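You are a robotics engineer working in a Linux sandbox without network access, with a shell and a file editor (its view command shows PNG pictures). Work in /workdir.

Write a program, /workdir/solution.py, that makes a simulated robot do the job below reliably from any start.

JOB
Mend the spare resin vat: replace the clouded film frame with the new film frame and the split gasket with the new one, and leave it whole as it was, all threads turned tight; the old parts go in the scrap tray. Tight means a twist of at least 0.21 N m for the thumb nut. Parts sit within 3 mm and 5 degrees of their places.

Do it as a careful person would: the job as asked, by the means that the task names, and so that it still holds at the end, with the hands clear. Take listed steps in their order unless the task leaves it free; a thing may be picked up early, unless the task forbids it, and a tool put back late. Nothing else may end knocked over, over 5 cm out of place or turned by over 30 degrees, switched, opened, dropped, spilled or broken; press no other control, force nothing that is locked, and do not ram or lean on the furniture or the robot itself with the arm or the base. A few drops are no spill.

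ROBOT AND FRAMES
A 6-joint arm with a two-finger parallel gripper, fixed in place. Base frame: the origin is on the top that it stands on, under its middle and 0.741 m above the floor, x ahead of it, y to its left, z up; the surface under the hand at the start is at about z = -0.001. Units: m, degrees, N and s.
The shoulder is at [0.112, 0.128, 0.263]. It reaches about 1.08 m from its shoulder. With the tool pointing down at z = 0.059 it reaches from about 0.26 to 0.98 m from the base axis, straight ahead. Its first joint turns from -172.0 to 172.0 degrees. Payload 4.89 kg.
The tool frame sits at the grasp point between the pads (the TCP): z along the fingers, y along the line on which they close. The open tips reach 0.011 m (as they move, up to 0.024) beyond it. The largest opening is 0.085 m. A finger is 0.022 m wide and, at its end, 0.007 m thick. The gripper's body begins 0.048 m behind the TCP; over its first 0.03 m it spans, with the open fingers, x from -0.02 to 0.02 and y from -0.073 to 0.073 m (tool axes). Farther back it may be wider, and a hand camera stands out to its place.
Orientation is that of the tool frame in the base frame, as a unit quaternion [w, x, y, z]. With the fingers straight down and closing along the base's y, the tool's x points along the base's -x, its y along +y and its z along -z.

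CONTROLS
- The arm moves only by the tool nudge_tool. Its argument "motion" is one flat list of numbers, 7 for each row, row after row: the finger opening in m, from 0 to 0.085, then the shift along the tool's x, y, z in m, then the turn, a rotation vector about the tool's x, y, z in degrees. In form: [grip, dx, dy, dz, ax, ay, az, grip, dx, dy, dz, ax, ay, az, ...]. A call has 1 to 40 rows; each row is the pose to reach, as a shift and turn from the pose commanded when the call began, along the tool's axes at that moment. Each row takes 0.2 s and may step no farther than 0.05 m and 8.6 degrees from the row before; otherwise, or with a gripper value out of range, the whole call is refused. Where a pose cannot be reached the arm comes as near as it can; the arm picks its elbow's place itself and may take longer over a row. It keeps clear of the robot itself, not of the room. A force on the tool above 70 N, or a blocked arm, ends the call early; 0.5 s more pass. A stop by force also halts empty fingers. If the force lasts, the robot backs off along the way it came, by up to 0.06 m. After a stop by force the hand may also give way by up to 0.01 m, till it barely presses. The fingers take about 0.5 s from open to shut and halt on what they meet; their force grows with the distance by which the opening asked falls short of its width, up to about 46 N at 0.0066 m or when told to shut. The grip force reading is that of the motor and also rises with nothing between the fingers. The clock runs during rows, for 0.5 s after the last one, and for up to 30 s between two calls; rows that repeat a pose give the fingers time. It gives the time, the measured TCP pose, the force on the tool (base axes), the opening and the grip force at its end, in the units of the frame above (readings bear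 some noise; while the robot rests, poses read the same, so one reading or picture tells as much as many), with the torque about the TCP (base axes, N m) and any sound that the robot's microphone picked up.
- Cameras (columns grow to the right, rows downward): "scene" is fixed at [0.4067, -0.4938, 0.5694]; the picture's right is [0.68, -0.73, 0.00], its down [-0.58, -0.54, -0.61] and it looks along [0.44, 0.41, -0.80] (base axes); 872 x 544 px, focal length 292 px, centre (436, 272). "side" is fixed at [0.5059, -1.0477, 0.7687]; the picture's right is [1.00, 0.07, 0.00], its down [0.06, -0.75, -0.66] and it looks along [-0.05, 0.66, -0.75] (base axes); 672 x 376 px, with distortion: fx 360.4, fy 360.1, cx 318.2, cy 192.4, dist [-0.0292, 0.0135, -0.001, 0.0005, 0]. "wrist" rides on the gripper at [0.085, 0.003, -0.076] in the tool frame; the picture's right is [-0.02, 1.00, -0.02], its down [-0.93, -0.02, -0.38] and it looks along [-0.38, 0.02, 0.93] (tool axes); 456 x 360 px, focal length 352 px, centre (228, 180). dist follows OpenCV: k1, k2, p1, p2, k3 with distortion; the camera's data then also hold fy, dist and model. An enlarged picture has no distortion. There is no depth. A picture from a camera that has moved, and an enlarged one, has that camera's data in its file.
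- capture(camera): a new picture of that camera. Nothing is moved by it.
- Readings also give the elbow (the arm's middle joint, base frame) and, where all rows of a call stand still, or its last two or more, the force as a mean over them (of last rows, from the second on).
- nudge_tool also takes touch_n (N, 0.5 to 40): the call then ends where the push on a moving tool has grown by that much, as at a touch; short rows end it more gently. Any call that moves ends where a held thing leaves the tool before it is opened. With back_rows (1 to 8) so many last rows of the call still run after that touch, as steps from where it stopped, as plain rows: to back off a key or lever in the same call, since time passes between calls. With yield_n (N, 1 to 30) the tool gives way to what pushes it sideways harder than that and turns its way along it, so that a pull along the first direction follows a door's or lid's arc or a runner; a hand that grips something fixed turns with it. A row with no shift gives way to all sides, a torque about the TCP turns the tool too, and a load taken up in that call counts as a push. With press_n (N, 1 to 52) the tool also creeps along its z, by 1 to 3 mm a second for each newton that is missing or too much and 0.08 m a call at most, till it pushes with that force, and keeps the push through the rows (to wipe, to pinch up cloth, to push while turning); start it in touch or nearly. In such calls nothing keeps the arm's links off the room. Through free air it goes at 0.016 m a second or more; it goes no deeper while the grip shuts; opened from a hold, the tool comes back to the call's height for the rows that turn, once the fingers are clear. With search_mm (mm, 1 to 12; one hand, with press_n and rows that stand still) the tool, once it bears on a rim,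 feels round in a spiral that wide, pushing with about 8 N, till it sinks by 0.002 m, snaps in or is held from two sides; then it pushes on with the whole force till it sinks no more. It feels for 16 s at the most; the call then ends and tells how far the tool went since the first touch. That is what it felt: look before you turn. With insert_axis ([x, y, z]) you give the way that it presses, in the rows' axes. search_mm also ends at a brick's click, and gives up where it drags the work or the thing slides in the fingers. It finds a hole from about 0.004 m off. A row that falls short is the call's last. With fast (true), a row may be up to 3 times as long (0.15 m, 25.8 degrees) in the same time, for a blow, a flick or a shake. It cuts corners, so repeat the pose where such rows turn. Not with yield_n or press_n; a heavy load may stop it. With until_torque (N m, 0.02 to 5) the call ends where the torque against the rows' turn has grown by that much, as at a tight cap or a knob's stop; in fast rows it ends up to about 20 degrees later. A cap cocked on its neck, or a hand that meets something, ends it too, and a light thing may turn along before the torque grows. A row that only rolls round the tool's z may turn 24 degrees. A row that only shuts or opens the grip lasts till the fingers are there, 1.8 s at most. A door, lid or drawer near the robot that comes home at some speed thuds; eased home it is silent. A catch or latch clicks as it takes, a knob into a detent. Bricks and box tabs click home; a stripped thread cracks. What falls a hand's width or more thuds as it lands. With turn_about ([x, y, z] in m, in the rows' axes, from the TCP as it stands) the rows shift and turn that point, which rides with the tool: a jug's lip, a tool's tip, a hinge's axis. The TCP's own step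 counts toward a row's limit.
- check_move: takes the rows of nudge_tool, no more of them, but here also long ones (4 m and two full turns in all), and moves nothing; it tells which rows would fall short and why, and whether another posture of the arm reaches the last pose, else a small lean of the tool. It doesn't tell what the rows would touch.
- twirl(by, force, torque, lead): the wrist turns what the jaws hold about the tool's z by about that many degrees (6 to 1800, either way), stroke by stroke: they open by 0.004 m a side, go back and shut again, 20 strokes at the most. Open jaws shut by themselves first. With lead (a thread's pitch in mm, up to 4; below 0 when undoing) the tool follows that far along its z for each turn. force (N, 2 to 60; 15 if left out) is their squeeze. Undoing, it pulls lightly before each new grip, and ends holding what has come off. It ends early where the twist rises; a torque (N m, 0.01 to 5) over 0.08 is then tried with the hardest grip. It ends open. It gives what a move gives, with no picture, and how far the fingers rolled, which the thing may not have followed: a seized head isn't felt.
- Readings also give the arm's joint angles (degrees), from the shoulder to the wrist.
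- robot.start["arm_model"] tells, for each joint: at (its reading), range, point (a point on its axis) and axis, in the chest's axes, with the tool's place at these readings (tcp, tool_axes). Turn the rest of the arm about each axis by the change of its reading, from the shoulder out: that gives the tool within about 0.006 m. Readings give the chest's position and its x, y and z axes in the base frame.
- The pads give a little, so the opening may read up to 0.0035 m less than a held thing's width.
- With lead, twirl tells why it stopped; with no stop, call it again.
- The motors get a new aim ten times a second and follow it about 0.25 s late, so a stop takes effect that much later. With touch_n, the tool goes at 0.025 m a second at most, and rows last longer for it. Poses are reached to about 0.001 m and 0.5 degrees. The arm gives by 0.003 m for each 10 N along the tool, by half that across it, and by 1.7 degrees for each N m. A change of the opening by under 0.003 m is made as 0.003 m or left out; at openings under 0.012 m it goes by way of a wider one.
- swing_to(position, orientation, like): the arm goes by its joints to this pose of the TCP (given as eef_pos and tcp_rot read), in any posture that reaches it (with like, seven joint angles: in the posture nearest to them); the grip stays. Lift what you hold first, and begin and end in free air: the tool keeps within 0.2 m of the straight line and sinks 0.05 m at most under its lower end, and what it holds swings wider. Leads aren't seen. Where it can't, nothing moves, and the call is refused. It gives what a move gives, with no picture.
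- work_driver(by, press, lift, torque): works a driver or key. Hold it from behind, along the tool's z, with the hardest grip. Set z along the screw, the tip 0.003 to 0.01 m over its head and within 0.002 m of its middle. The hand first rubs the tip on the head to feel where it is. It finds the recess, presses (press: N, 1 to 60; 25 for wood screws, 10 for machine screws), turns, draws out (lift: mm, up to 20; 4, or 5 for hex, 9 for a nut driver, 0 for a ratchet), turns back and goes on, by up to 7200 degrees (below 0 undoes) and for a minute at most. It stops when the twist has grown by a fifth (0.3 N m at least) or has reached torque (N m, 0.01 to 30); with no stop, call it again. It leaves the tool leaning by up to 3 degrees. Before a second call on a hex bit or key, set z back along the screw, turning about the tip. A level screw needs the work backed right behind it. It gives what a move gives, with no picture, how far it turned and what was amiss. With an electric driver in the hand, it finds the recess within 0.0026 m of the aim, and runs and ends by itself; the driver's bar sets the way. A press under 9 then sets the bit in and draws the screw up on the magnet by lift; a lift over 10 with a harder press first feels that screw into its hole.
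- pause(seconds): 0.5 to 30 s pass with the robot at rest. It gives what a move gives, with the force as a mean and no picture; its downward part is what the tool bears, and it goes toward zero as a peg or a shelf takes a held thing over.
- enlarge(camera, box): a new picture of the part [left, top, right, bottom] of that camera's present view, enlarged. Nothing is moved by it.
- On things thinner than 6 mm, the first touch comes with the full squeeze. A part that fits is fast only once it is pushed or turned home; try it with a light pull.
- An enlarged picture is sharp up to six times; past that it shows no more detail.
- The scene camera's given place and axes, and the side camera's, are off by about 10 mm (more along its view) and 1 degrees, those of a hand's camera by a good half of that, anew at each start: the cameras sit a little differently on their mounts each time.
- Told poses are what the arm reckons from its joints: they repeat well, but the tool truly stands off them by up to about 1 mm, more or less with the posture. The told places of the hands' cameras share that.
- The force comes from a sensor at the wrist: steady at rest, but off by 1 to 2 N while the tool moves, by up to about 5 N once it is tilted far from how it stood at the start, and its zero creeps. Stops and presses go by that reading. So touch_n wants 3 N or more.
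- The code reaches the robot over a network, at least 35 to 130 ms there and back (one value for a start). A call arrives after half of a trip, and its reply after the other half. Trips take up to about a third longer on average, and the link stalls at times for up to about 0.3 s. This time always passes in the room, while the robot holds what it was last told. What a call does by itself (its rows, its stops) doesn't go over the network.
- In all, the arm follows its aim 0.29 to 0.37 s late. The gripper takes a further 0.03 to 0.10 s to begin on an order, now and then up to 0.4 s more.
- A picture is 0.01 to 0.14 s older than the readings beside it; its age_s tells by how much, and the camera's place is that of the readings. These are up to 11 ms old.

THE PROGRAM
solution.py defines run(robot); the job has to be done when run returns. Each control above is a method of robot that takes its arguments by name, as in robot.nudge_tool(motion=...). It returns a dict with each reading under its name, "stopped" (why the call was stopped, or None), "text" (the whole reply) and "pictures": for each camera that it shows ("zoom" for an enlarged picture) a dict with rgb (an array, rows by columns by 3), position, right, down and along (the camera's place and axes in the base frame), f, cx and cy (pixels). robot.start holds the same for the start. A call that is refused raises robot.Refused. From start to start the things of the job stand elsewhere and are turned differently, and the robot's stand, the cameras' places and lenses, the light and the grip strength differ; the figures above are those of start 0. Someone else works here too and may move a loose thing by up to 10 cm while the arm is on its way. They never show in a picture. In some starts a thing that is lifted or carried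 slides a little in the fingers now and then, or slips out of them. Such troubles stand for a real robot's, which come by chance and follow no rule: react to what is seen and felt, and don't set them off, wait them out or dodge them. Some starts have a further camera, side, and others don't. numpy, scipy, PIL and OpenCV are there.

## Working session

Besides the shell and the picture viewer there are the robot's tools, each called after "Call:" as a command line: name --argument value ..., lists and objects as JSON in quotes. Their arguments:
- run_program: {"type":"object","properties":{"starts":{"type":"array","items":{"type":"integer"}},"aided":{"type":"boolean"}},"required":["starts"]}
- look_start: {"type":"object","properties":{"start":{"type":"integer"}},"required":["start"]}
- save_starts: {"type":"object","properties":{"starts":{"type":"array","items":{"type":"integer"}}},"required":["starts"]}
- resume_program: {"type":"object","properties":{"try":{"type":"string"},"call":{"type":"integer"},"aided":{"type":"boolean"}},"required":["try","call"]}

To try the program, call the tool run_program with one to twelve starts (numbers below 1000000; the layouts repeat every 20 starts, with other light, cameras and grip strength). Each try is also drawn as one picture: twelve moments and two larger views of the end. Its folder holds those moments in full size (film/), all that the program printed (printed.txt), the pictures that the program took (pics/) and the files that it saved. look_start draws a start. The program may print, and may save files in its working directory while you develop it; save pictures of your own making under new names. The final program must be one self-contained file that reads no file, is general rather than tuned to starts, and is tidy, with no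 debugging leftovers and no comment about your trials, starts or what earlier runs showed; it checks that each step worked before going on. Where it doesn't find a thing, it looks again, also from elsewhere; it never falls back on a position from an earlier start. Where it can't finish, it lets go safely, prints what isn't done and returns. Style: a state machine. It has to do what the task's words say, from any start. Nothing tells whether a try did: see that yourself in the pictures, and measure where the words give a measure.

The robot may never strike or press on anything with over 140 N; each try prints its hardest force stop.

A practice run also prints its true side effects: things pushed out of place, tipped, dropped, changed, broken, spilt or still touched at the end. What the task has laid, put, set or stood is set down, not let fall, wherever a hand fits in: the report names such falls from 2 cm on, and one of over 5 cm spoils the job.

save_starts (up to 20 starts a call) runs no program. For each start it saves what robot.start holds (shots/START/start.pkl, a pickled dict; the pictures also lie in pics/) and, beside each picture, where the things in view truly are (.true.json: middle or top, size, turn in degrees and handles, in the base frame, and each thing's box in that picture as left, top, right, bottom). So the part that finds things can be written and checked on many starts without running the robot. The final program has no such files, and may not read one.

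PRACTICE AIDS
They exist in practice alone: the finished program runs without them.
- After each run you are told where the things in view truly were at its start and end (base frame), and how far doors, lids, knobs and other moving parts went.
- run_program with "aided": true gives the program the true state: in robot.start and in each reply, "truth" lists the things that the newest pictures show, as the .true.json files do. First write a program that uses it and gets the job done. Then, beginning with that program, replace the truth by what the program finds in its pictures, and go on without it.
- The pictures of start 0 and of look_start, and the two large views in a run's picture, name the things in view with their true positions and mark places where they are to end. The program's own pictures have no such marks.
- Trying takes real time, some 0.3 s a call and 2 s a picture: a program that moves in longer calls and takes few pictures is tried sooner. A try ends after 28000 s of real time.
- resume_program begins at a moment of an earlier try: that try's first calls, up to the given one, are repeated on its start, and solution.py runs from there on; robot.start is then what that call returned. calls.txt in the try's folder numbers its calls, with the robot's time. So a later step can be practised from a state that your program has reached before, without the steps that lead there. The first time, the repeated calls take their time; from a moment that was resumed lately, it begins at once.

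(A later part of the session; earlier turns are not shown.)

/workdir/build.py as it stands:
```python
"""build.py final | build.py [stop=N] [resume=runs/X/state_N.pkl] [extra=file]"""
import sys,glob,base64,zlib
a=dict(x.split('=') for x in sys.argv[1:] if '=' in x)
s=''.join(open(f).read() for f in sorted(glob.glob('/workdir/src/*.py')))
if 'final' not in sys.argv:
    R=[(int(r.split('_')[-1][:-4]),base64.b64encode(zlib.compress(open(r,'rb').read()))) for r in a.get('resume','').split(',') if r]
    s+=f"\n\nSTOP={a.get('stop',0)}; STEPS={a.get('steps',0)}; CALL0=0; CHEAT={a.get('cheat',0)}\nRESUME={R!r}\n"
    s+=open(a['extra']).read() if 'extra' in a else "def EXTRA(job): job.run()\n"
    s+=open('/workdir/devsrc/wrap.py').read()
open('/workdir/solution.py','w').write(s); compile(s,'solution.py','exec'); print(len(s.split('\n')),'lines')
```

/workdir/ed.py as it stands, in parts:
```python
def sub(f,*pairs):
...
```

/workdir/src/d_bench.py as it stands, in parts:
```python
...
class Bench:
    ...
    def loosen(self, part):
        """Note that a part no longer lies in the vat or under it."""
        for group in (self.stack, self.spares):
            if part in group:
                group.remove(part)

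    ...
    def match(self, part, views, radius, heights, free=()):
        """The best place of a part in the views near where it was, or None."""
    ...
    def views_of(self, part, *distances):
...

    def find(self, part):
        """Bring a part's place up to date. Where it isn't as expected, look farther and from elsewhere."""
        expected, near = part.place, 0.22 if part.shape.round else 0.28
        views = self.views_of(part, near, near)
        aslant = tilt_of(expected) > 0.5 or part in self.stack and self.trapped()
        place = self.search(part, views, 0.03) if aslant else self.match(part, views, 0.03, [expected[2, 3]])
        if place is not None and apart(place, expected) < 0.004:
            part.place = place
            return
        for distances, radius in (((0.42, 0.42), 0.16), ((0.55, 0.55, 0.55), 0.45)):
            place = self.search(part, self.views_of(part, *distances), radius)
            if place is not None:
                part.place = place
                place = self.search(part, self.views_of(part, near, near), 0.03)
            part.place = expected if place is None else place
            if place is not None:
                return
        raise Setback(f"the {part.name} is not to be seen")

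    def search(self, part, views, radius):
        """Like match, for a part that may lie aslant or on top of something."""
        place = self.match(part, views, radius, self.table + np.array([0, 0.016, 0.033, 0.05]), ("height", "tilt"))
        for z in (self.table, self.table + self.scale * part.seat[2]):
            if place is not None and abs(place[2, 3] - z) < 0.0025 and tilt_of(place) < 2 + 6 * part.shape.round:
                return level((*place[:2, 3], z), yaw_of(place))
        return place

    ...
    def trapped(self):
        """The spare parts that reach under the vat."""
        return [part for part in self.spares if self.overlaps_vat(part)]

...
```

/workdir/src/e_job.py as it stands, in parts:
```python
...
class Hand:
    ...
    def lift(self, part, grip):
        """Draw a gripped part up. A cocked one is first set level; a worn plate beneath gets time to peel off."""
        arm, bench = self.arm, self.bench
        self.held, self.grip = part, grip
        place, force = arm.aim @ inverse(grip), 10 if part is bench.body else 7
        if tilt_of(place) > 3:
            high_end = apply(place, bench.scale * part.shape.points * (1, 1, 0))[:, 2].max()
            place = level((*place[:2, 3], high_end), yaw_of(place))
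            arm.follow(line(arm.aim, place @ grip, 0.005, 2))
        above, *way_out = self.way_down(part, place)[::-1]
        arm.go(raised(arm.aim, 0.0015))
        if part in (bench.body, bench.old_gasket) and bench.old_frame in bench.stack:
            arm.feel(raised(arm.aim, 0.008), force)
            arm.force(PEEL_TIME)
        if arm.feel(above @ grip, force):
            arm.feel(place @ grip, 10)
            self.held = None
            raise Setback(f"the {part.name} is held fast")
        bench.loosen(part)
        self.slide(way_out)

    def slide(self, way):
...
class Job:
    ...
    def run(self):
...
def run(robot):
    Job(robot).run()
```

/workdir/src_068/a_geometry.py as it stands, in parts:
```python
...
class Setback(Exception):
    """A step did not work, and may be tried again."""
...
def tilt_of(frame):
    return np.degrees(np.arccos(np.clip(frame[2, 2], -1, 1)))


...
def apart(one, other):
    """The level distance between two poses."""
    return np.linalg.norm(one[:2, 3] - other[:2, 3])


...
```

```bash
cd /workdir && cat > tmp/e72.py <<'E'
from ed import sub
sub('d', ('''    def find(self, part):''', '''    def search(self, part, views, radius):''', '''    def close_views(self, part):
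        return self.views_of(part, *2 * [0.22 if part.shape.round else 0.28])

    def find(self, part):
        """Bring a part's place up to date."""
        expected, views = part.place, self.close_views(part)
        aslant = tilt_of(expected) > 0.5 or part in self.stack and self.trapped()
        place = self.search(part, views, 0.03) if aslant else self.match(part, views, 0.03, [expected[2, 3]])
        if place is not None and apart(place, expected) < 0.004:
            part.place = place
        else:
            self.seek(part)

    def seek(self, part):
        """Look from farther off, and from elsewhere, for a part that isn't where it was."""
        expected = part.place
        for distances, radius in (((0.42, 0.42), 0.16), ((0.55, 0.55, 0.55), 0.45)):
            place = self.search(part, self.views_of(part, *distances), radius)
            if place is not None:
                part.place = place
                place = self.search(part, self.close_views(part), 0.03)
            part.place = expected if place is None else place
            if place is not None:
                return
        raise Setback(f"the {part.name} is not to be seen")

'''))
sub('e', ('''                bench.loosen(part)
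                bench.find(part)
''', '''                bench.loosen(part)
                bench.seek(part)
'''))
E
cat ed.py; PYTHONPATH=. python3 tmp/e72.py && grep -n "def search" -B4 -A2 src/d_bench.py && cat > tmp/x72.py <<'E'
def EXTRA(job):
    job.bench.seek(job.bench.old_gasket)
    job.run()
E
python3 build.py resume=runs/070_start349/state_409.pkl steps=1 extra=tmp/x72.py
```

```text
def sub(f,*pairs):
    f='/workdir/src/'+{'a':'a_geometry','b':'b_arm','c':'c_vision','d':'d_bench','e':'e_job'}[f]+'.py' if len(f)==1 else f
    s=open(f).read()
    for p in pairs:
        if len(p)==2:
            assert s.count(p[0])==1,(f,p[0],s.count(p[0])); s=s.replace(*p)
        else:
            a=s.index(p[0]); b=s.index(p[1],a); s=s[:a]+p[2]+s[b:]
    open(f,'w').write(s)
286-            if place is not None:
287-                return
288-        raise Setback(f"the {part.name} is not to be seen")
289-
290:    def search(self, part, views, radius):
291-        """Like match, for a part that may lie aslant or on top of something."""
292-        place = self.match(part, views, radius, self.table + np.array([0, 0.016, 0.033, 0.05]), ("height", "tilt"))
1687 lines
```

Call:
resume_program --try "070_start349" --call 409

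```text
start 349: the program ran to its end; ended at 671 s after 55 calls; force stops 0; side effects: none; picture: runs/071_start349/film.png
truly, at the start (base frame, m): vat carrier middle [0.768, 0.007, 0.023], turned 154.0 degrees; new film frame middle [0.884, -0.065, 0.003], turned 162.0 degrees; new gasket middle [0.856, -0.204, 0.003], turned 172.0 degrees; vat body middle [0.768, 0.007, 0.025], turned 154.0 degrees; dust cover middle [0.767, 0.007, 0.048], turned 154.0 degrees; thumb nut middle [0.845, -0.031, 0.05], turned -60.0 degrees; thumb nut middle [0.689, 0.045, 0.05], turned 75.0 degrees; clouded film frame middle [0.768, 0.007, 0.014], turned 154.0 degrees; split gasket middle [0.768, 0.007, 0.017], turned 154.0 degrees; scrap tray top [0.397, -0.065, -0.004], turned -98.0 degrees; leaflet middle [0.489, -0.38, 0.128], turned -164.0 degrees; scrap tray middle [0.397, -0.065, 0.007], turned -98.0 degrees
truly, at the end (base frame, m): vat carrier middle [0.686, -0.047, 0.022], turned 95.0 degrees; new film frame middle [0.884, -0.065, 0.003], turned 162.0 degrees; new gasket middle [0.856, -0.204, 0.003], turned 172.0 degrees; vat body middle [0.891, 0.068, 0.008], turned 159.0 degrees; dust cover middle [0.531, 0.093, 0.005], turned 174.0 degrees; thumb nut middle [0.58, -0.207, 0.001], turned -150.0 degrees; thumb nut middle [0.584, -0.152, 0.001], turned -89.0 degrees; clouded film frame middle [0.686, -0.048, 0.013], turned 95.0 degrees; split gasket middle [0.338, -0.057, 0.006], turned -98.0 degrees; scrap tray top [0.397, -0.065, -0.004], turned -98.0 degrees; scrap tray middle [0.397, -0.065, 0.007], turned -98.0 degrees
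The vat is mended.
```

```bash
cd /workdir && W=170 ./lg 070_start348 436 464 "found|plan|SETB|fit blue|touch_n|\[46[0-3]" | tail -22; echo; W=170 ./lg 070_start348 465 490 "found"; echo; W=200 ./lg 070_start352 960 990 "found|plan|SETB|touch|press|lowered" | tail -22; echo;  W=200 ./lg 070_start353 470 502 "found|plan|SETB|touch|press|lowered" | tail
```

```text
[448 640s] found carrier (345.2,-511.9,-8.9 y132.1 t0.0) 
[455 649s] fit blue 2 (216.7,-325.7,-8.9 y136.6 t0.0) scale [0.9712 0.9712] sup 0.9
[455 649s] fit blue 2 (216.7,-325.7,-8.9 y136.6 t0.0) scale [0.9712 0.9712] sup 0.9
[455 649s] found new frame (216.7,-325.7,-8.9 y136.6 t0.0) 
[457 649s] plan new frame grip (-0.0,54.4,30.3 y180.0 t0.0) goal (345.2,-511.9,0.8 y132.1 t0.0) strain [0.0, 0.0]
[460 654s] . n 2 [0.1796, -0.3644, 0.0514] j6 130.9 F [-0.5, 0.4, -0.2] T [-0.05, -0.06, 0.0] w 0.0144 
[461 655s] . p 0 {'seconds': 0.5} [0.1796, -0.3645, 0.0514] j6 130.9 F [-0.43, 0.38, -0.01] T [-0.03, -0.08, 0.0] w 0.0144 
[462 658s] . n 8 {'touch_n': 6} [0.1792, -0.3653, 0.0212] j6 130.9 F [-0.9, -0.2, -0.5] T [0.04, -0.11, -0.01] w 0.0144 
[463 659s] . n 1 [0.1791, -0.3656, 0.0211] j6 131.0 F [-0.68, -0.16, -0.31] T [0.06, -0.07, 0.0] w 0.0 
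[463 659s] SETBACK put_on the fingers did not get the new frame
[463 659s] RECOVER

[472 671s] found carrier (345.6,-512.1,-8.9 y132.1 t0.0) 

[961 1311s] found vat body (172.7,412.4,16.6 y60.0 t0.0) 
[968 1321s] found dust cover (-149.4,428.5,0.4 y100.3 t0.0) 
[970 1321s] plan dust cover grip (-0.0,-0.0,37.2 y180.0 t0.0) goal (171.8,411.8,44.0 y60.4 t0.0) strain [0.0, 0.0]
[975 1329s] . n 8 {'touch_n': 6} [-0.1489, 0.4282, 0.0377] j6 -0.7 F [0.2, 0.1, 0.1] T [-0.04, 0.02, 0.02] w 0.0243 
[978 1337s] . n 22 {'touch_n': 7} [-0.1494, 0.4285, 0.1235] j6 -0.7 F [0.3, 0.2, -1.0] T [-0.05, 0.02, -0.02] w 0.0135 
[979 1338s] . n 1 {'touch_n': 7} [-0.1495, 0.4283, 0.1278] j6 -0.6 F [0.9, 0.3, -1.5] T [-0.05, 0.12, -0.02] w 0.0135 
[982 1345s] . n 15 {'touch_n': 4} [0.1717, 0.4113, 0.0909] j6 -3.8 F [1.7, 1.2, -0.6] T [-0.04, 0.1, -0.03] w 0.0135 TOUCH r12
[983 1346s] . n 6 {'touch_n': 4} [0.1721, 0.4115, 0.0904] j6 -3.8 F [0.9, 1.8, 0.0] T [-0.07, 0.12, -0.08] w 0.0135 TOUCH r2
[983 1346s] lowered dust cover 9.3
[984 1352s] . n 3 {'press_n': 4, 'search_mm': 5} [0.1727, 0.4128, 0.0865] j6 -3.3 F [1.19, 1.21, 2.96] T [0.01, -0.07, 0.03] w 0.0135 stopped in row 3: it sank and bears again, or is held from two sid
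[985 1353s] . n 5 {'touch_n': 4} [0.1727, 0.4128, 0.0865] j6 -3.3 F [0.4, 0.5, 0.1] T [0.01, -0.05, 0.02] w 0.0135 TOUCH r2
[986 1354s] . n 5 {'touch_n': 4} [0.1727, 0.4127, 0.0865] j6 -3.3 F [0.1, 0.1, -0.4] T [0.02, 0.04, 0.02] w 0.0135 TOUCH r2
[986 1354s] lowered dust cover 5.4
[987 1372s] . n 3 {'press_n': 4, 'search_mm': 5} [0.1728, 0.4111, 0.0862] j6 -3.6 F [1.02, 0.24, 2.36] T [-0.19, 0.08, 0.27] w 0.0135 the tool went since the first touch: [0.0003, -0.0018, -0.0003]
[988 1373s] . n 5 {'touch_n': 4} [0.1727, 0.4111, 0.0862] j6 -3.6 F [1.0, 1.0, 0.3] T [-0.05, 0.06, -0.01] w 0.0135 TOUCH r2
[989 1374s] . n 5 {'touch_n': 4} [0.1727, 0.4111, 0.0863] j6 -3.5 F [1.0, 4.2, 0.2] T [-0.09, 0.07, 0.03] w 0.0135 TOUCH r2
[989 1374s] lowered dust cover 5.2
[989 1374s] SETBACK put_on the dust cover does not go into its seat

[473 707s] . n 3 {'press_n': 4, 'search_mm': 5} [0.2265, -0.667, 0.0721] j6 -29.2 F [0.69, 0.69, 2.88] T [-0.05, 0.12, 0.05] w 0.0048 stopped in row 3: it sank and bears again, or is held from two sid
[474 708s] . n 11 {'touch_n': 4} [0.2264, -0.6671, 0.0722] j6 -29.2 F [0.0, 0.0, 1.4] T [0.04, 0.12, 0.06] w 0.0048 TOUCH r3
[475 709s] . n 11 {'touch_n': 4} [0.2263, -0.6674, 0.0721] j6 -29.1 F [0.6, 0.3, 0.1] T [-0.15, -0.05, 0.09] w 0.0048 TOUCH r3
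[475 709s] lowered new gasket 28.9
[476 717s] . n 3 {'press_n': 4, 'search_mm': 5} [0.2286, -0.6674, 0.0548] j6 -28.8 F [1.76, 0.42, 2.9] T [-0.11, -0.08, 0.03] w 0.0048 stopped in row 3: it sank and bears again, or is held from two si
[477 718s] . n 6 {'touch_n': 4} [0.2288, -0.6675, 0.0551] j6 -28.6 F [1.3, 0.1, 1.9] T [-0.18, -0.14, 0.07] w 0.0048 TOUCH r2
[478 719s] . n 7 {'touch_n': 4} [0.2288, -0.6675, 0.055] j6 -28.6 F [0.9, 0.5, 1.2] T [-0.11, -0.03, 0.0] w 0.0048 TOUCH r3
[478 719s] lowered new gasket 11.8
[501 750s] found new gasket (159.0,-669.1,36.2 y121.2 t14.7) 
[501 750s] SETBACK put_on the new gasket is not in its seat
```

```bash
cd /workdir && python3 build.py
```

```text
1685 lines
```

Call:
run_program --starts '[355,356,357,358,359,362,363,365,366,368,369,371]'

```text
start 355: the program ran to its end; ended at 1229 s after 817 calls; force stops 0; side effects: none; picture: runs/072_start355/film.png
truly, at the start (base frame, m): vat carrier middle [0.359, -0.758, 0.037], turned 94.0 degrees; new film frame middle [0.3, -0.806, 0.008], turned 99.0 degrees; new gasket middle [0.152, -0.83, 0.008], turned 99.0 degrees; vat body middle [0.359, -0.759, 0.041], turned 94.0 degrees; dust cover middle [0.359, -0.757, 0.066], turned 94.0 degrees; thumb nut middle [0.366, -0.851, 0.076], turned 24.0 degrees; thumb nut middle [0.353, -0.661, 0.06], turned -178.0 degrees; clouded film frame middle [0.359, -0.76, 0.028], turned 94.0 degrees; split gasket middle [0.359, -0.759, 0.031], turned 94.0 degrees; scrap tray top [0.262, -0.444, 0.001], turned -56.0 degrees; scrap tray middle [0.262, -0.444, 0.012], turned -56.0 degrees
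truly, at the end (base frame, m): vat carrier middle [0.361, -0.758, 0.029], turned 92.0 degrees; new film frame middle [0.361, -0.759, 0.019], turned 92.0 degrees; new gasket middle [0.361, -0.759, 0.022], turned 92.0 degrees; vat body middle [0.36, -0.757, 0.032], turned 92.0 degrees; dust cover middle [0.36, -0.758, 0.057], turned 92.0 degrees; thumb nut middle [0.364, -0.854, 0.059], turned -148.0 degrees; thumb nut middle [0.357, -0.663, 0.059], turned -40.0 degrees; clouded film frame middle [0.206, -0.483, 0.012], turned -56.0 degrees; split gasket middle [0.315, -0.409, 0.012], turned 124.0 degrees; scrap tray top [0.262, -0.444, 0.001], turned -56.0 degrees; scrap tray middle [0.262, -0.444, 0.012], turned -56.0 degrees; leaflet middle [-0.077, -0.565, 0.128], turned 97.0 degrees
The vat is mended.

start 356: the program ran to its end; ended at 1122 s after 821 calls; force stops 0; side effects: none; picture: runs/072_start356/film.png
truly, at the start (base frame, m): vat carrier middle [0.11, 0.731, 0.031], turned -121.0 degrees; new film frame middle [0.262, 0.953, 0.01], turned -133.0 degrees; new gasket middle [0.372, 0.851, 0.01], turned -133.0 degrees; vat body middle [0.11, 0.731, 0.034], turned -121.0 degrees; dust cover middle [0.11, 0.731, 0.059], turned -121.0 degrees; thumb nut middle [0.16, 0.812, 0.062], turned -142.0 degrees; thumb nut middle [0.061, 0.649, 0.061], turned -121.0 degrees; clouded film frame middle [0.11, 0.731, 0.021], turned -121.0 degrees; split gasket middle [0.11, 0.731, 0.024], turned -121.0 degrees; scrap tray top [0.002, 0.372, 0.003], turned -127.0 degrees; leaflet middle [0.435, 0.549, 0.133], turned -121.0 degrees; scrap tray middle [0.002, 0.372, 0.014], turned -127.0 degrees
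truly, at the end (base frame, m): vat carrier middle [0.11, 0.729, 0.031], turned -122.0 degrees; new film frame middle [0.111, 0.73, 0.021], turned -122.0 degrees; new gasket middle [0.11, 0.73, 0.024], turned -121.0 degrees; vat body middle [0.11, 0.729, 0.033], turned -122.0 degrees; dust cover middle [0.11, 0.728, 0.059], turned -122.0 degrees; thumb nut middle [0.16, 0.81, 0.061], turned 53.0 degrees; thumb nut middle [0.06, 0.648, 0.061], turned 125.0 degrees; clouded film frame middle [0.056, 0.331, 0.014], turned -127.0 degrees; split gasket middle [-0.05, 0.411, 0.014], turned -127.0 degrees; scrap tray top [0.002, 0.372, 0.003], turned -127.0 degrees; scrap tray middle [0.002, 0.372, 0.014], turned -127.0 degrees
The vat is mended.

start 357: the program ran to its end; ended at 1145 s after 752 calls; force stops 0; side effects: none; picture: runs/072_start357/film.png
truly, at the start (base frame, m): vat carrier middle [0.621, 0.143, 0.022], turned -159.0 degrees; new film frame middle [0.894, 0.155, 0.002], turned -173.0 degrees; new gasket middle [0.914, 0.006, 0.002], turned -173.0 degrees; vat body middle [0.621, 0.143, 0.025], turned -159.0 degrees; dust cover middle [0.621, 0.143, 0.049], turned -159.0 degrees; thumb nut middle [0.707, 0.176, 0.053], turned 116.0 degrees; thumb nut middle [0.534, 0.109, 0.053], turned 126.0 degrees; clouded film frame middle [0.621, 0.143, 0.013], turned -159.0 degrees; split gasket middle [0.621, 0.143, 0.016], turned -159.0 degrees; scrap tray top [0.299, 0.159, -0.005], turned 169.0 degrees; scrap tray middle [0.299, 0.159, 0.006], turned 169.0 degrees
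truly, at the end (base frame, m): vat carrier middle [0.621, 0.142, 0.022], turned -159.0 degrees; new film frame middle [0.621, 0.141, 0.013], turned -159.0 degrees; new gasket middle [0.621, 0.141, 0.016], turned -159.0 degrees; vat body middle [0.621, 0.141, 0.024], turned -159.0 degrees; dust cover middle [0.622, 0.141, 0.049], turned -159.0 degrees; thumb nut middle [0.707, 0.175, 0.051], turned -20.0 degrees; thumb nut middle [0.534, 0.109, 0.051], turned 16.0 degrees; clouded film frame middle [0.31, 0.222, 0.006], turned 169.0 degrees; split gasket middle [0.287, 0.094, 0.006], turned -11.0 degrees; scrap tray top [0.299, 0.159, -0.005], turned 169.0 degrees; scrap tray middle [0.299, 0.159, 0.006], turned 169.0 degrees
The vat is mended.
['453:the fingers did not get the new gasket']

start 358: the program ran to its end; ended at 1073 s after 740 calls; force stops 0; side effects: none; picture: runs/072_start358/film.png
truly, at the start (base frame, m): vat carrier middle [0.119, -0.628, 0.027], turned 120.0 degrees; new film frame middle [0.157, -0.901, 0.008], turned 98.0 degrees; new gasket middle [0.009, -0.924, 0.008], turned 98.0 degrees; vat body middle [0.119, -0.628, 0.03], turned 120.0 degrees; dust cover middle [0.119, -0.628, 0.052], turned 120.0 degrees; thumb nut middle [0.162, -0.703, 0.054], turned 120.0 degrees; thumb nut middle [0.075, -0.553, 0.054], turned 120.0 degrees; clouded film frame middle [0.119, -0.628, 0.018], turned 120.0 degrees; split gasket middle [0.119, -0.628, 0.021], turned 120.0 degrees; scrap tray top [0.126, -0.298, 0.002], turned 83.0 degrees; scrap tray middle [0.126, -0.298, 0.012], turned 83.0 degrees
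truly, at the end (base frame, m): vat carrier middle [0.118, -0.627, 0.027], turned 120.0 degrees; new film frame middle [0.118, -0.627, 0.018], turned 120.0 degrees; new gasket middle [0.117, -0.627, 0.021], turned 120.0 degrees; vat body middle [0.117, -0.628, 0.03], turned 120.0 degrees; dust cover middle [0.118, -0.628, 0.052], turned 120.0 degrees; thumb nut middle [0.161, -0.702, 0.054], turned -10.0 degrees; thumb nut middle [0.075, -0.552, 0.054], turned 31.0 degrees; clouded film frame middle [0.185, -0.307, 0.012], turned -97.0 degrees; split gasket middle [0.066, -0.294, 0.012], turned 83.0 degrees; scrap tray top [0.126, -0.298, 0.002], turned 83.0 degrees; scrap tray middle [0.126, -0.298, 0.012], turned 83.0 degrees
The vat is mended.

start 359: the program ran to its end; ended at 1132 s after 739 calls; force stops 0; side effects: none; picture: runs/072_start359/film.png
truly, at the start (base frame, m): vat carrier middle [0.395, -0.533, 0.028], turned 103.0 degrees; new film frame middle [0.443, -0.802, 0.008], turned 91.0 degrees; new gasket middle [0.293, -0.805, 0.008], turned 91.0 degrees; vat body middle [0.395, -0.533, 0.03], turned 103.0 degrees; dust cover middle [0.395, -0.533, 0.054], turned 103.0 degrees; thumb nut middle [0.416, -0.621, 0.057], turned 175.0 degrees; thumb nut middle [0.373, -0.444, 0.057], turned 30.0 degrees; clouded film frame middle [0.395, -0.533, 0.018], turned 103.0 degrees; split gasket middle [0.395, -0.533, 0.021], turned 103.0 degrees; scrap tray top [0.244, -0.228, 0.001], turned 101.0 degrees; scrap tray middle [0.244, -0.228, 0.011], turned 101.0 degrees; leaflet middle [-0.044, -0.56, 0.13], turned 96.0 degrees
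truly, at the end (base frame, m): vat carrier middle [0.394, -0.531, 0.028], turned 103.0 degrees; new film frame middle [0.393, -0.531, 0.018], turned 103.0 degrees; new gasket middle [0.394, -0.532, 0.021], turned 103.0 degrees; vat body middle [0.393, -0.532, 0.03], turned 103.0 degrees; dust cover middle [0.393, -0.532, 0.054], turned 104.0 degrees; thumb nut middle [0.414, -0.62, 0.056], turned 162.0 degrees; thumb nut middle [0.374, -0.443, 0.056], turned -3.0 degrees; clouded film frame middle [0.23, -0.166, 0.011], turned 11.0 degrees; split gasket middle [0.256, -0.289, 0.011], turned 11.0 degrees; scrap tray top [0.244, -0.228, 0.001], turned 101.0 degrees; scrap tray middle [0.244, -0.228, 0.011], turned 101.0 degrees
The vat is mended.
['586:stopped in row 7: the held thing left the tool; th']

start 362: the program ran to its end; ended at 1178 s after 845 calls; force stops 0; side effects: none; picture: runs/072_start362/film.png
truly, at the start (base frame, m): vat carrier middle [0.287, 0.6, 0.025], turned -99.0 degrees; new film frame middle [0.339, 0.765, 0.004], turned -111.0 degrees; new gasket middle [0.478, 0.711, 0.004], turned -111.0 degrees; vat body middle [0.287, 0.6, 0.027], turned -99.0 degrees; dust cover middle [0.287, 0.599, 0.051], turned -99.0 degrees; thumb nut middle [0.301, 0.687, 0.054], turned -99.0 degrees; thumb nut middle [0.273, 0.512, 0.052], turned 57.0 degrees; clouded film frame middle [0.287, 0.6, 0.016], turned -99.0 degrees; split gasket middle [0.287, 0.6, 0.019], turned -99.0 degrees; scrap tray top [0.051, 0.353, -0.002], turned -139.0 degrees; scrap tray middle [0.051, 0.353, 0.01], turned -139.0 degrees; leaflet middle [0.44, 0.318, 0.118], turned -123.0 degrees
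truly, at the end (base frame, m): vat carrier middle [0.284, 0.599, 0.024], turned -98.0 degrees; new film frame middle [0.284, 0.599, 0.015], turned -98.0 degrees; new gasket middle [0.285, 0.599, 0.017], turned -98.0 degrees; vat body middle [0.285, 0.599, 0.026], turned -98.0 degrees; dust cover middle [0.285, 0.6, 0.049], turned -98.0 degrees; thumb nut middle [0.297, 0.686, 0.051], turned -157.0 degrees; thumb nut middle [0.272, 0.512, 0.051], turned 31.0 degrees; clouded film frame middle [0.09, 0.304, 0.008], turned -139.0 degrees; split gasket middle [0.011, 0.397, 0.008], turned 41.0 degrees; scrap tray top [0.051, 0.352, -0.002], turned -139.0 degrees; scrap tray middle [0.051, 0.352, 0.01], turned -139.0 degrees; leaflet middle [0.44, 0.318, 0.118], turned -123.0 degrees
The vat is mended.

start 363: the program ran to its end; ended at 1176 s after 776 calls; force stops 0; side effects: none; picture: runs/072_start363/film.png
truly, at the start (base frame, m): vat carrier middle [0.518, 0.029, 0.03], turned 10.0 degrees; new film frame middle [0.372, 0.051, 0.009], turned 3.0 degrees; new gasket middle [0.363, 0.201, 0.009], turned 3.0 degrees; vat body middle [0.518, 0.029, 0.032], turned 10.0 degrees; dust cover middle [0.518, 0.029, 0.056], turned 10.0 degrees; thumb nut middle [0.428, 0.013, 0.06], turned 167.0 degrees; thumb nut middle [0.608, 0.044, 0.059], turned -29.0 degrees; clouded film frame middle [0.518, 0.029, 0.02], turned 10.0 degrees; split gasket middle [0.518, 0.029, 0.023], turned 10.0 degrees; scrap tray top [0.879, 0.179, 0.002], turned 4.0 degrees
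truly, at the end (base frame, m): vat carrier middle [0.518, 0.028, 0.029], turned 9.0 degrees; new film frame middle [0.519, 0.028, 0.019], turned 9.0 degrees; new gasket middle [0.519, 0.028, 0.022], turned 9.0 degrees; vat body middle [0.518, 0.028, 0.031], turned 10.0 degrees; dust cover middle [0.518, 0.028, 0.055], turned 10.0 degrees; thumb nut middle [0.428, 0.013, 0.057], turned 90.0 degrees; thumb nut middle [0.608, 0.043, 0.057], turned -88.0 degrees; clouded film frame middle [0.875, 0.244, 0.012], turned 4.0 degrees; split gasket middle [0.884, 0.118, 0.012], turned 4.0 degrees; scrap tray top [0.88, 0.179, 0.002], turned 4.0 degrees; scrap tray middle [0.88, 0.179, 0.012], turned 4.0 degrees
The vat is mended.

start 365: the program ran to its end; ended at 1165 s after 813 calls; force stops 0; side effects: none; picture: runs/072_start365/film.png
truly, at the start (base frame, m): vat carrier middle [0.501, -0.125, 0.024], turned -9.0 degrees; new film frame middle [0.344, -0.032, 0.004], turned -7.0 degrees; new gasket middle [0.363, 0.117, 0.004], turned -7.0 degrees; vat body middle [0.501, -0.125, 0.026], turned -9.0 degrees; dust cover middle [0.502, -0.125, 0.049], turned -9.0 degrees; thumb nut middle [0.416, -0.111, 0.053], turned -43.0 degrees; thumb nut middle [0.587, -0.138, 0.05], turned -9.0 degrees; clouded film frame middle [0.501, -0.125, 0.015], turned -9.0 degrees; split gasket middle [0.501, -0.125, 0.018], turned -9.0 degrees; scrap tray top [0.863, -0.032, -0.003], turned 4.0 degrees
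truly, at the end (base frame, m): vat carrier middle [0.501, -0.122, 0.023], turned -10.0 degrees; new film frame middle [0.501, -0.122, 0.014], turned -10.0 degrees; new gasket middle [0.5, -0.122, 0.017], turned -10.0 degrees; vat body middle [0.501, -0.123, 0.025], turned -10.0 degrees; dust cover middle [0.501, -0.123, 0.048], turned -9.0 degrees; thumb nut middle [0.416, -0.107, 0.05], turned -27.0 degrees; thumb nut middle [0.587, -0.138, 0.05], turned -7.0 degrees; clouded film frame middle [0.86, 0.028, 0.008], turned 4.0 degrees; split gasket middle [0.868, -0.09, 0.008], turned 5.0 degrees; scrap tray top [0.863, -0.032, -0.003], turned 4.0 degrees; scrap tray middle [0.863, -0.032, 0.009], turned 4.0 degrees
The vat is mended.
['722:stopped in row 6: the held thing left the tool; th']

start 366: the program ran to its end; ended at 1076 s after 725 calls; force stops 0; side effects: none; picture: runs/072_start366/film.png
truly, at the start (base frame, m): vat carrier middle [0.633, 0.363, 0.023], turned -137.0 degrees; new film frame middle [0.853, 0.51, 0.003], turned -170.0 degrees; new gasket middle [0.878, 0.362, 0.003], turned -170.0 degrees; vat body middle [0.633, 0.363, 0.025], turned -137.0 degrees; dust cover middle [0.633, 0.363, 0.048], turned -137.0 degrees; thumb nut middle [0.698, 0.424, 0.05], turned -137.0 degrees; thumb nut middle [0.569, 0.301, 0.05], turned -5.0 degrees; clouded film frame middle [0.633, 0.363, 0.013], turned -137.0 degrees; split gasket middle [0.633, 0.363, 0.016], turned -137.0 degrees; scrap tray top [0.252, 0.314, -0.004], turned 177.0 degrees; scrap tray middle [0.252, 0.314, 0.007], turned 177.0 degrees
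truly, at the end (base frame, m): vat carrier middle [0.632, 0.362, 0.023], turned -137.0 degrees; new film frame middle [0.633, 0.362, 0.013], turned -137.0 degrees; new gasket middle [0.633, 0.362, 0.016], turned -137.0 degrees; vat body middle [0.632, 0.361, 0.025], turned -136.0 degrees; dust cover middle [0.633, 0.361, 0.048], turned -137.0 degrees; thumb nut middle [0.697, 0.423, 0.05], turned -58.0 degrees; thumb nut middle [0.568, 0.301, 0.05], turned 135.0 degrees; clouded film frame middle [0.252, 0.374, 0.007], turned -3.0 degrees; split gasket middle [0.246, 0.253, 0.007], turned -3.0 degrees; scrap tray top [0.251, 0.314, -0.004], turned 177.0 degrees; scrap tray middle [0.251, 0.314, 0.007], turned 177.0 degrees
The vat is mended.

start 368: the program ran to its end; ended at 1156 s after 790 calls; force stops 0; side effects: none; picture: runs/072_start368/film.png
truly, at the start (base frame, m): vat carrier middle [0.283, -0.506, 0.022], turned -48.0 degrees; new film frame middle [0.216, -0.326, 0.001], turned -44.0 degrees; new gasket middle [0.32, -0.218, 0.001], turned -44.0 degrees; vat body middle [0.283, -0.506, 0.024], turned -48.0 degrees; dust cover middle [0.283, -0.507, 0.047], turned -48.0 degrees; thumb nut middle [0.224, -0.443, 0.05], turned 112.0 degrees; thumb nut middle [0.342, -0.571, 0.048], turned -48.0 degrees; clouded film frame middle [0.283, -0.506, 0.013], turned -48.0 degrees; split gasket middle [0.283, -0.506, 0.016], turned -48.0 degrees; scrap tray top [0.574, -0.627, -0.005], turned -32.0 degrees; scrap tray middle [0.574, -0.627, 0.005], turned -32.0 degrees; leaflet middle [0.616, -0.206, 0.124], turned -33.0 degrees
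truly, at the end (base frame, m): vat carrier middle [0.282, -0.503, 0.02], turned -48.0 degrees; new film frame middle [0.282, -0.502, 0.011], turned -48.0 degrees; new gasket middle [0.282, -0.503, 0.014], turned -48.0 degrees; vat body middle [0.283, -0.503, 0.022], turned -48.0 degrees; dust cover middle [0.284, -0.503, 0.045], turned -48.0 degrees; thumb nut middle [0.224, -0.438, 0.047], turned 8.0 degrees; thumb nut middle [0.339, -0.568, 0.047], turned -158.0 degrees; clouded film frame middle [0.545, -0.677, 0.005], turned 148.0 degrees; split gasket middle [0.607, -0.575, 0.005], turned -32.0 degrees; scrap tray top [0.574, -0.627, -0.005], turned -32.0 degrees; scrap tray middle [0.574, -0.627, 0.005], turned -32.0 degrees; leaflet middle [0.616, -0.206, 0.124], turned -33.0 degrees
The vat is mended.

start 369: the program ran to its end; ended at 1436 s after 889 calls; force stops 0; side effects: none; picture: runs/072_start369/film.png
truly, at the start (base frame, m): vat carrier middle [0.768, 0.007, 0.023], turned 154.0 degrees; new film frame middle [0.884, -0.065, 0.003], turned 162.0 degrees; new gasket middle [0.856, -0.204, 0.003], turned 172.0 degrees; vat body middle [0.768, 0.007, 0.025], turned 154.0 degrees; dust cover middle [0.767, 0.007, 0.048], turned 154.0 degrees; thumb nut middle [0.845, -0.031, 0.05], turned -60.0 degrees; thumb nut middle [0.689, 0.045, 0.05], turned 75.0 degrees; clouded film frame middle [0.768, 0.007, 0.014], turned 154.0 degrees; split gasket middle [0.768, 0.007, 0.017], turned 154.0 degrees; scrap tray top [0.397, -0.065, -0.004], turned -98.0 degrees; leaflet middle [0.489, -0.38, 0.128], turned -164.0 degrees; scrap tray middle [0.397, -0.065, 0.007], turned -98.0 degrees
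truly, at the end (base frame, m): vat carrier middle [0.768, 0.006, 0.022], turned 151.0 degrees; new film frame middle [0.767, 0.006, 0.013], turned 151.0 degrees; new gasket middle [0.767, 0.007, 0.016], turned 151.0 degrees; vat body middle [0.767, 0.006, 0.024], turned 152.0 degrees; dust cover middle [0.767, 0.006, 0.047], turned 151.0 degrees; thumb nut middle [0.844, -0.036, 0.049], turned -171.0 degrees; thumb nut middle [0.692, 0.048, 0.049], turned -92.0 degrees; clouded film frame middle [0.457, -0.072, 0.006], turned 83.0 degrees; split gasket middle [0.338, -0.056, 0.006], turned 82.0 degrees; scrap tray top [0.397, -0.065, -0.004], turned -98.0 degrees; scrap tray middle [0.397, -0.065, 0.007], turned -98.0 degrees; leaflet middle [0.489, -0.38, 0.128], turned -164.0 degrees
The vat is mended.
['797:the dust cover is not in its seat']

start 371: the program ran to its end; ended at 1235 s after 825 calls; force stops 0; side effects: none; picture: runs/072_start371/film.png
truly, at the start (base frame, m): vat carrier middle [0.323, 0.08, 0.039], turned -28.0 degrees; new film frame middle [0.312, 0.129, 0.01], turned 10.0 degrees; new gasket middle [0.287, 0.277, 0.01], turned 9.0 degrees; vat body middle [0.324, 0.08, 0.043], turned -27.0 degrees; dust cover middle [0.325, 0.081, 0.067], turned -28.0 degrees; thumb nut middle [0.242, 0.125, 0.066], turned 35.0 degrees; thumb nut middle [0.404, 0.039, 0.072], turned -28.0 degrees; clouded film frame middle [0.324, 0.079, 0.031], turned -27.0 degrees; split gasket middle [0.324, 0.079, 0.034], turned -27.0 degrees; scrap tray top [0.817, 0.278, 0.003], turned -5.0 degrees
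truly, at the end (base frame, m): vat carrier middle [0.323, 0.079, 0.03], turned -29.0 degrees; new film frame middle [0.324, 0.08, 0.021], turned -29.0 degrees; new gasket middle [0.324, 0.079, 0.024], turned -29.0 degrees; vat body middle [0.324, 0.08, 0.032], turned -28.0 degrees; dust cover middle [0.324, 0.08, 0.057], turned -29.0 degrees; thumb nut middle [0.242, 0.124, 0.059], turned -11.0 degrees; thumb nut middle [0.404, 0.035, 0.059], turned -102.0 degrees; clouded film frame middle [0.823, 0.342, 0.014], turned -5.0 degrees; split gasket middle [0.811, 0.216, 0.014], turned 174.0 degrees; scrap tray top [0.817, 0.278, 0.003], turned -5.0 degrees; scrap tray middle [0.817, 0.278, 0.014], turned -5.0 degrees
The vat is mended.
```

```bash
cd /workdir && cp -r src src_072; W=170 ./lg 072_start369 745 870 "found|SETB|lowered|press"; W=150 ./lg 072_start359 580 625 "found|SETB|left the"; W=150 ./lg 072_start365 715 760 "found|SETB|left the"
```

```text
[756 1226s] found vat body (768.5,9.4,7.2 y153.4 t0.0) 
[763 1235s] found vat body (768.5,9.4,7.2 y153.3 t0.0) 
[770 1245s] found dust cover (530.5,98.3,-8.3 y174.0 t0.0) 
[785 1270s] lowered dust cover 2.3
[786 1287s] . n 3 {'press_n': 4, 'search_mm': 5} [0.7684, 0.0065, 0.072] j6 18.7 F [0.66, 0.39, 2.51] T [0.01, 0.09, 0.14] w 0.0131 the tool went since the first touch: [
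[788 1290s] lowered dust cover 1.9
[797 1302s] found dust cover (768.2,7.4,33.5 y152.0 t0.0) 
[797 1302s] SETBACK put_on the dust cover is not in its seat
[809 1318s] found dust cover (768.2,7.5,33.5 y152.1 t0.0) 
[823 1341s] lowered dust cover 0.2
[832 1353s] found vat body (767.6,6.8,7.2 y151.5 t0.0) 
[839 1362s] found dust cover (680.6,-131.6,-8.3 y-168.0 t0.0) 
[852 1385s] lowered dust cover 0.2
[861 1399s] found dust cover (767.6,7.8,33.5 y151.5 t0.0) 
[868 1408s] found thumb nut (692.3,48.9,39.3 y151.5 t0.0) 
[586 898s] . n 19 [0.2393, -0.5123, 0.1058] j6 88.8 F [-0.3, -0.1, -0.7] T [0.01, -0.03, 0.0] w 0.0 stopped in row 7: the held thing left the tool; th
[586 898s] SETBACK screw_on stopped in row 7: the held thing left the tool; the commanded pose is now the measured one
[607 923s] found vat body (392.9,-532.6,12.8 y103.1 t0.0) 
[613 931s] found thumb nut (216.1,-489.6,-3.5 y0.1 t0.0) 
[722 1046s] . n 22 {'touch_n': 7} [0.1645, 0.3676, 0.0531] j6 62.2 F [0.5, 1.1, -0.2] T [-0.13, 0.1, -0.03] w 0.0 stopped in row 6: the held thing lef
[722 1046s] SETBACK put_on stopped in row 6: the held thing left the tool; the commanded pose is now the measured one
[752 1073s] found vat body (500.5,-121.9,8.5 y169.8 t0.0) 
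[760 1086s] found dust cover (164.4,366.8,-7.1 y171.2 t0.0) 
```

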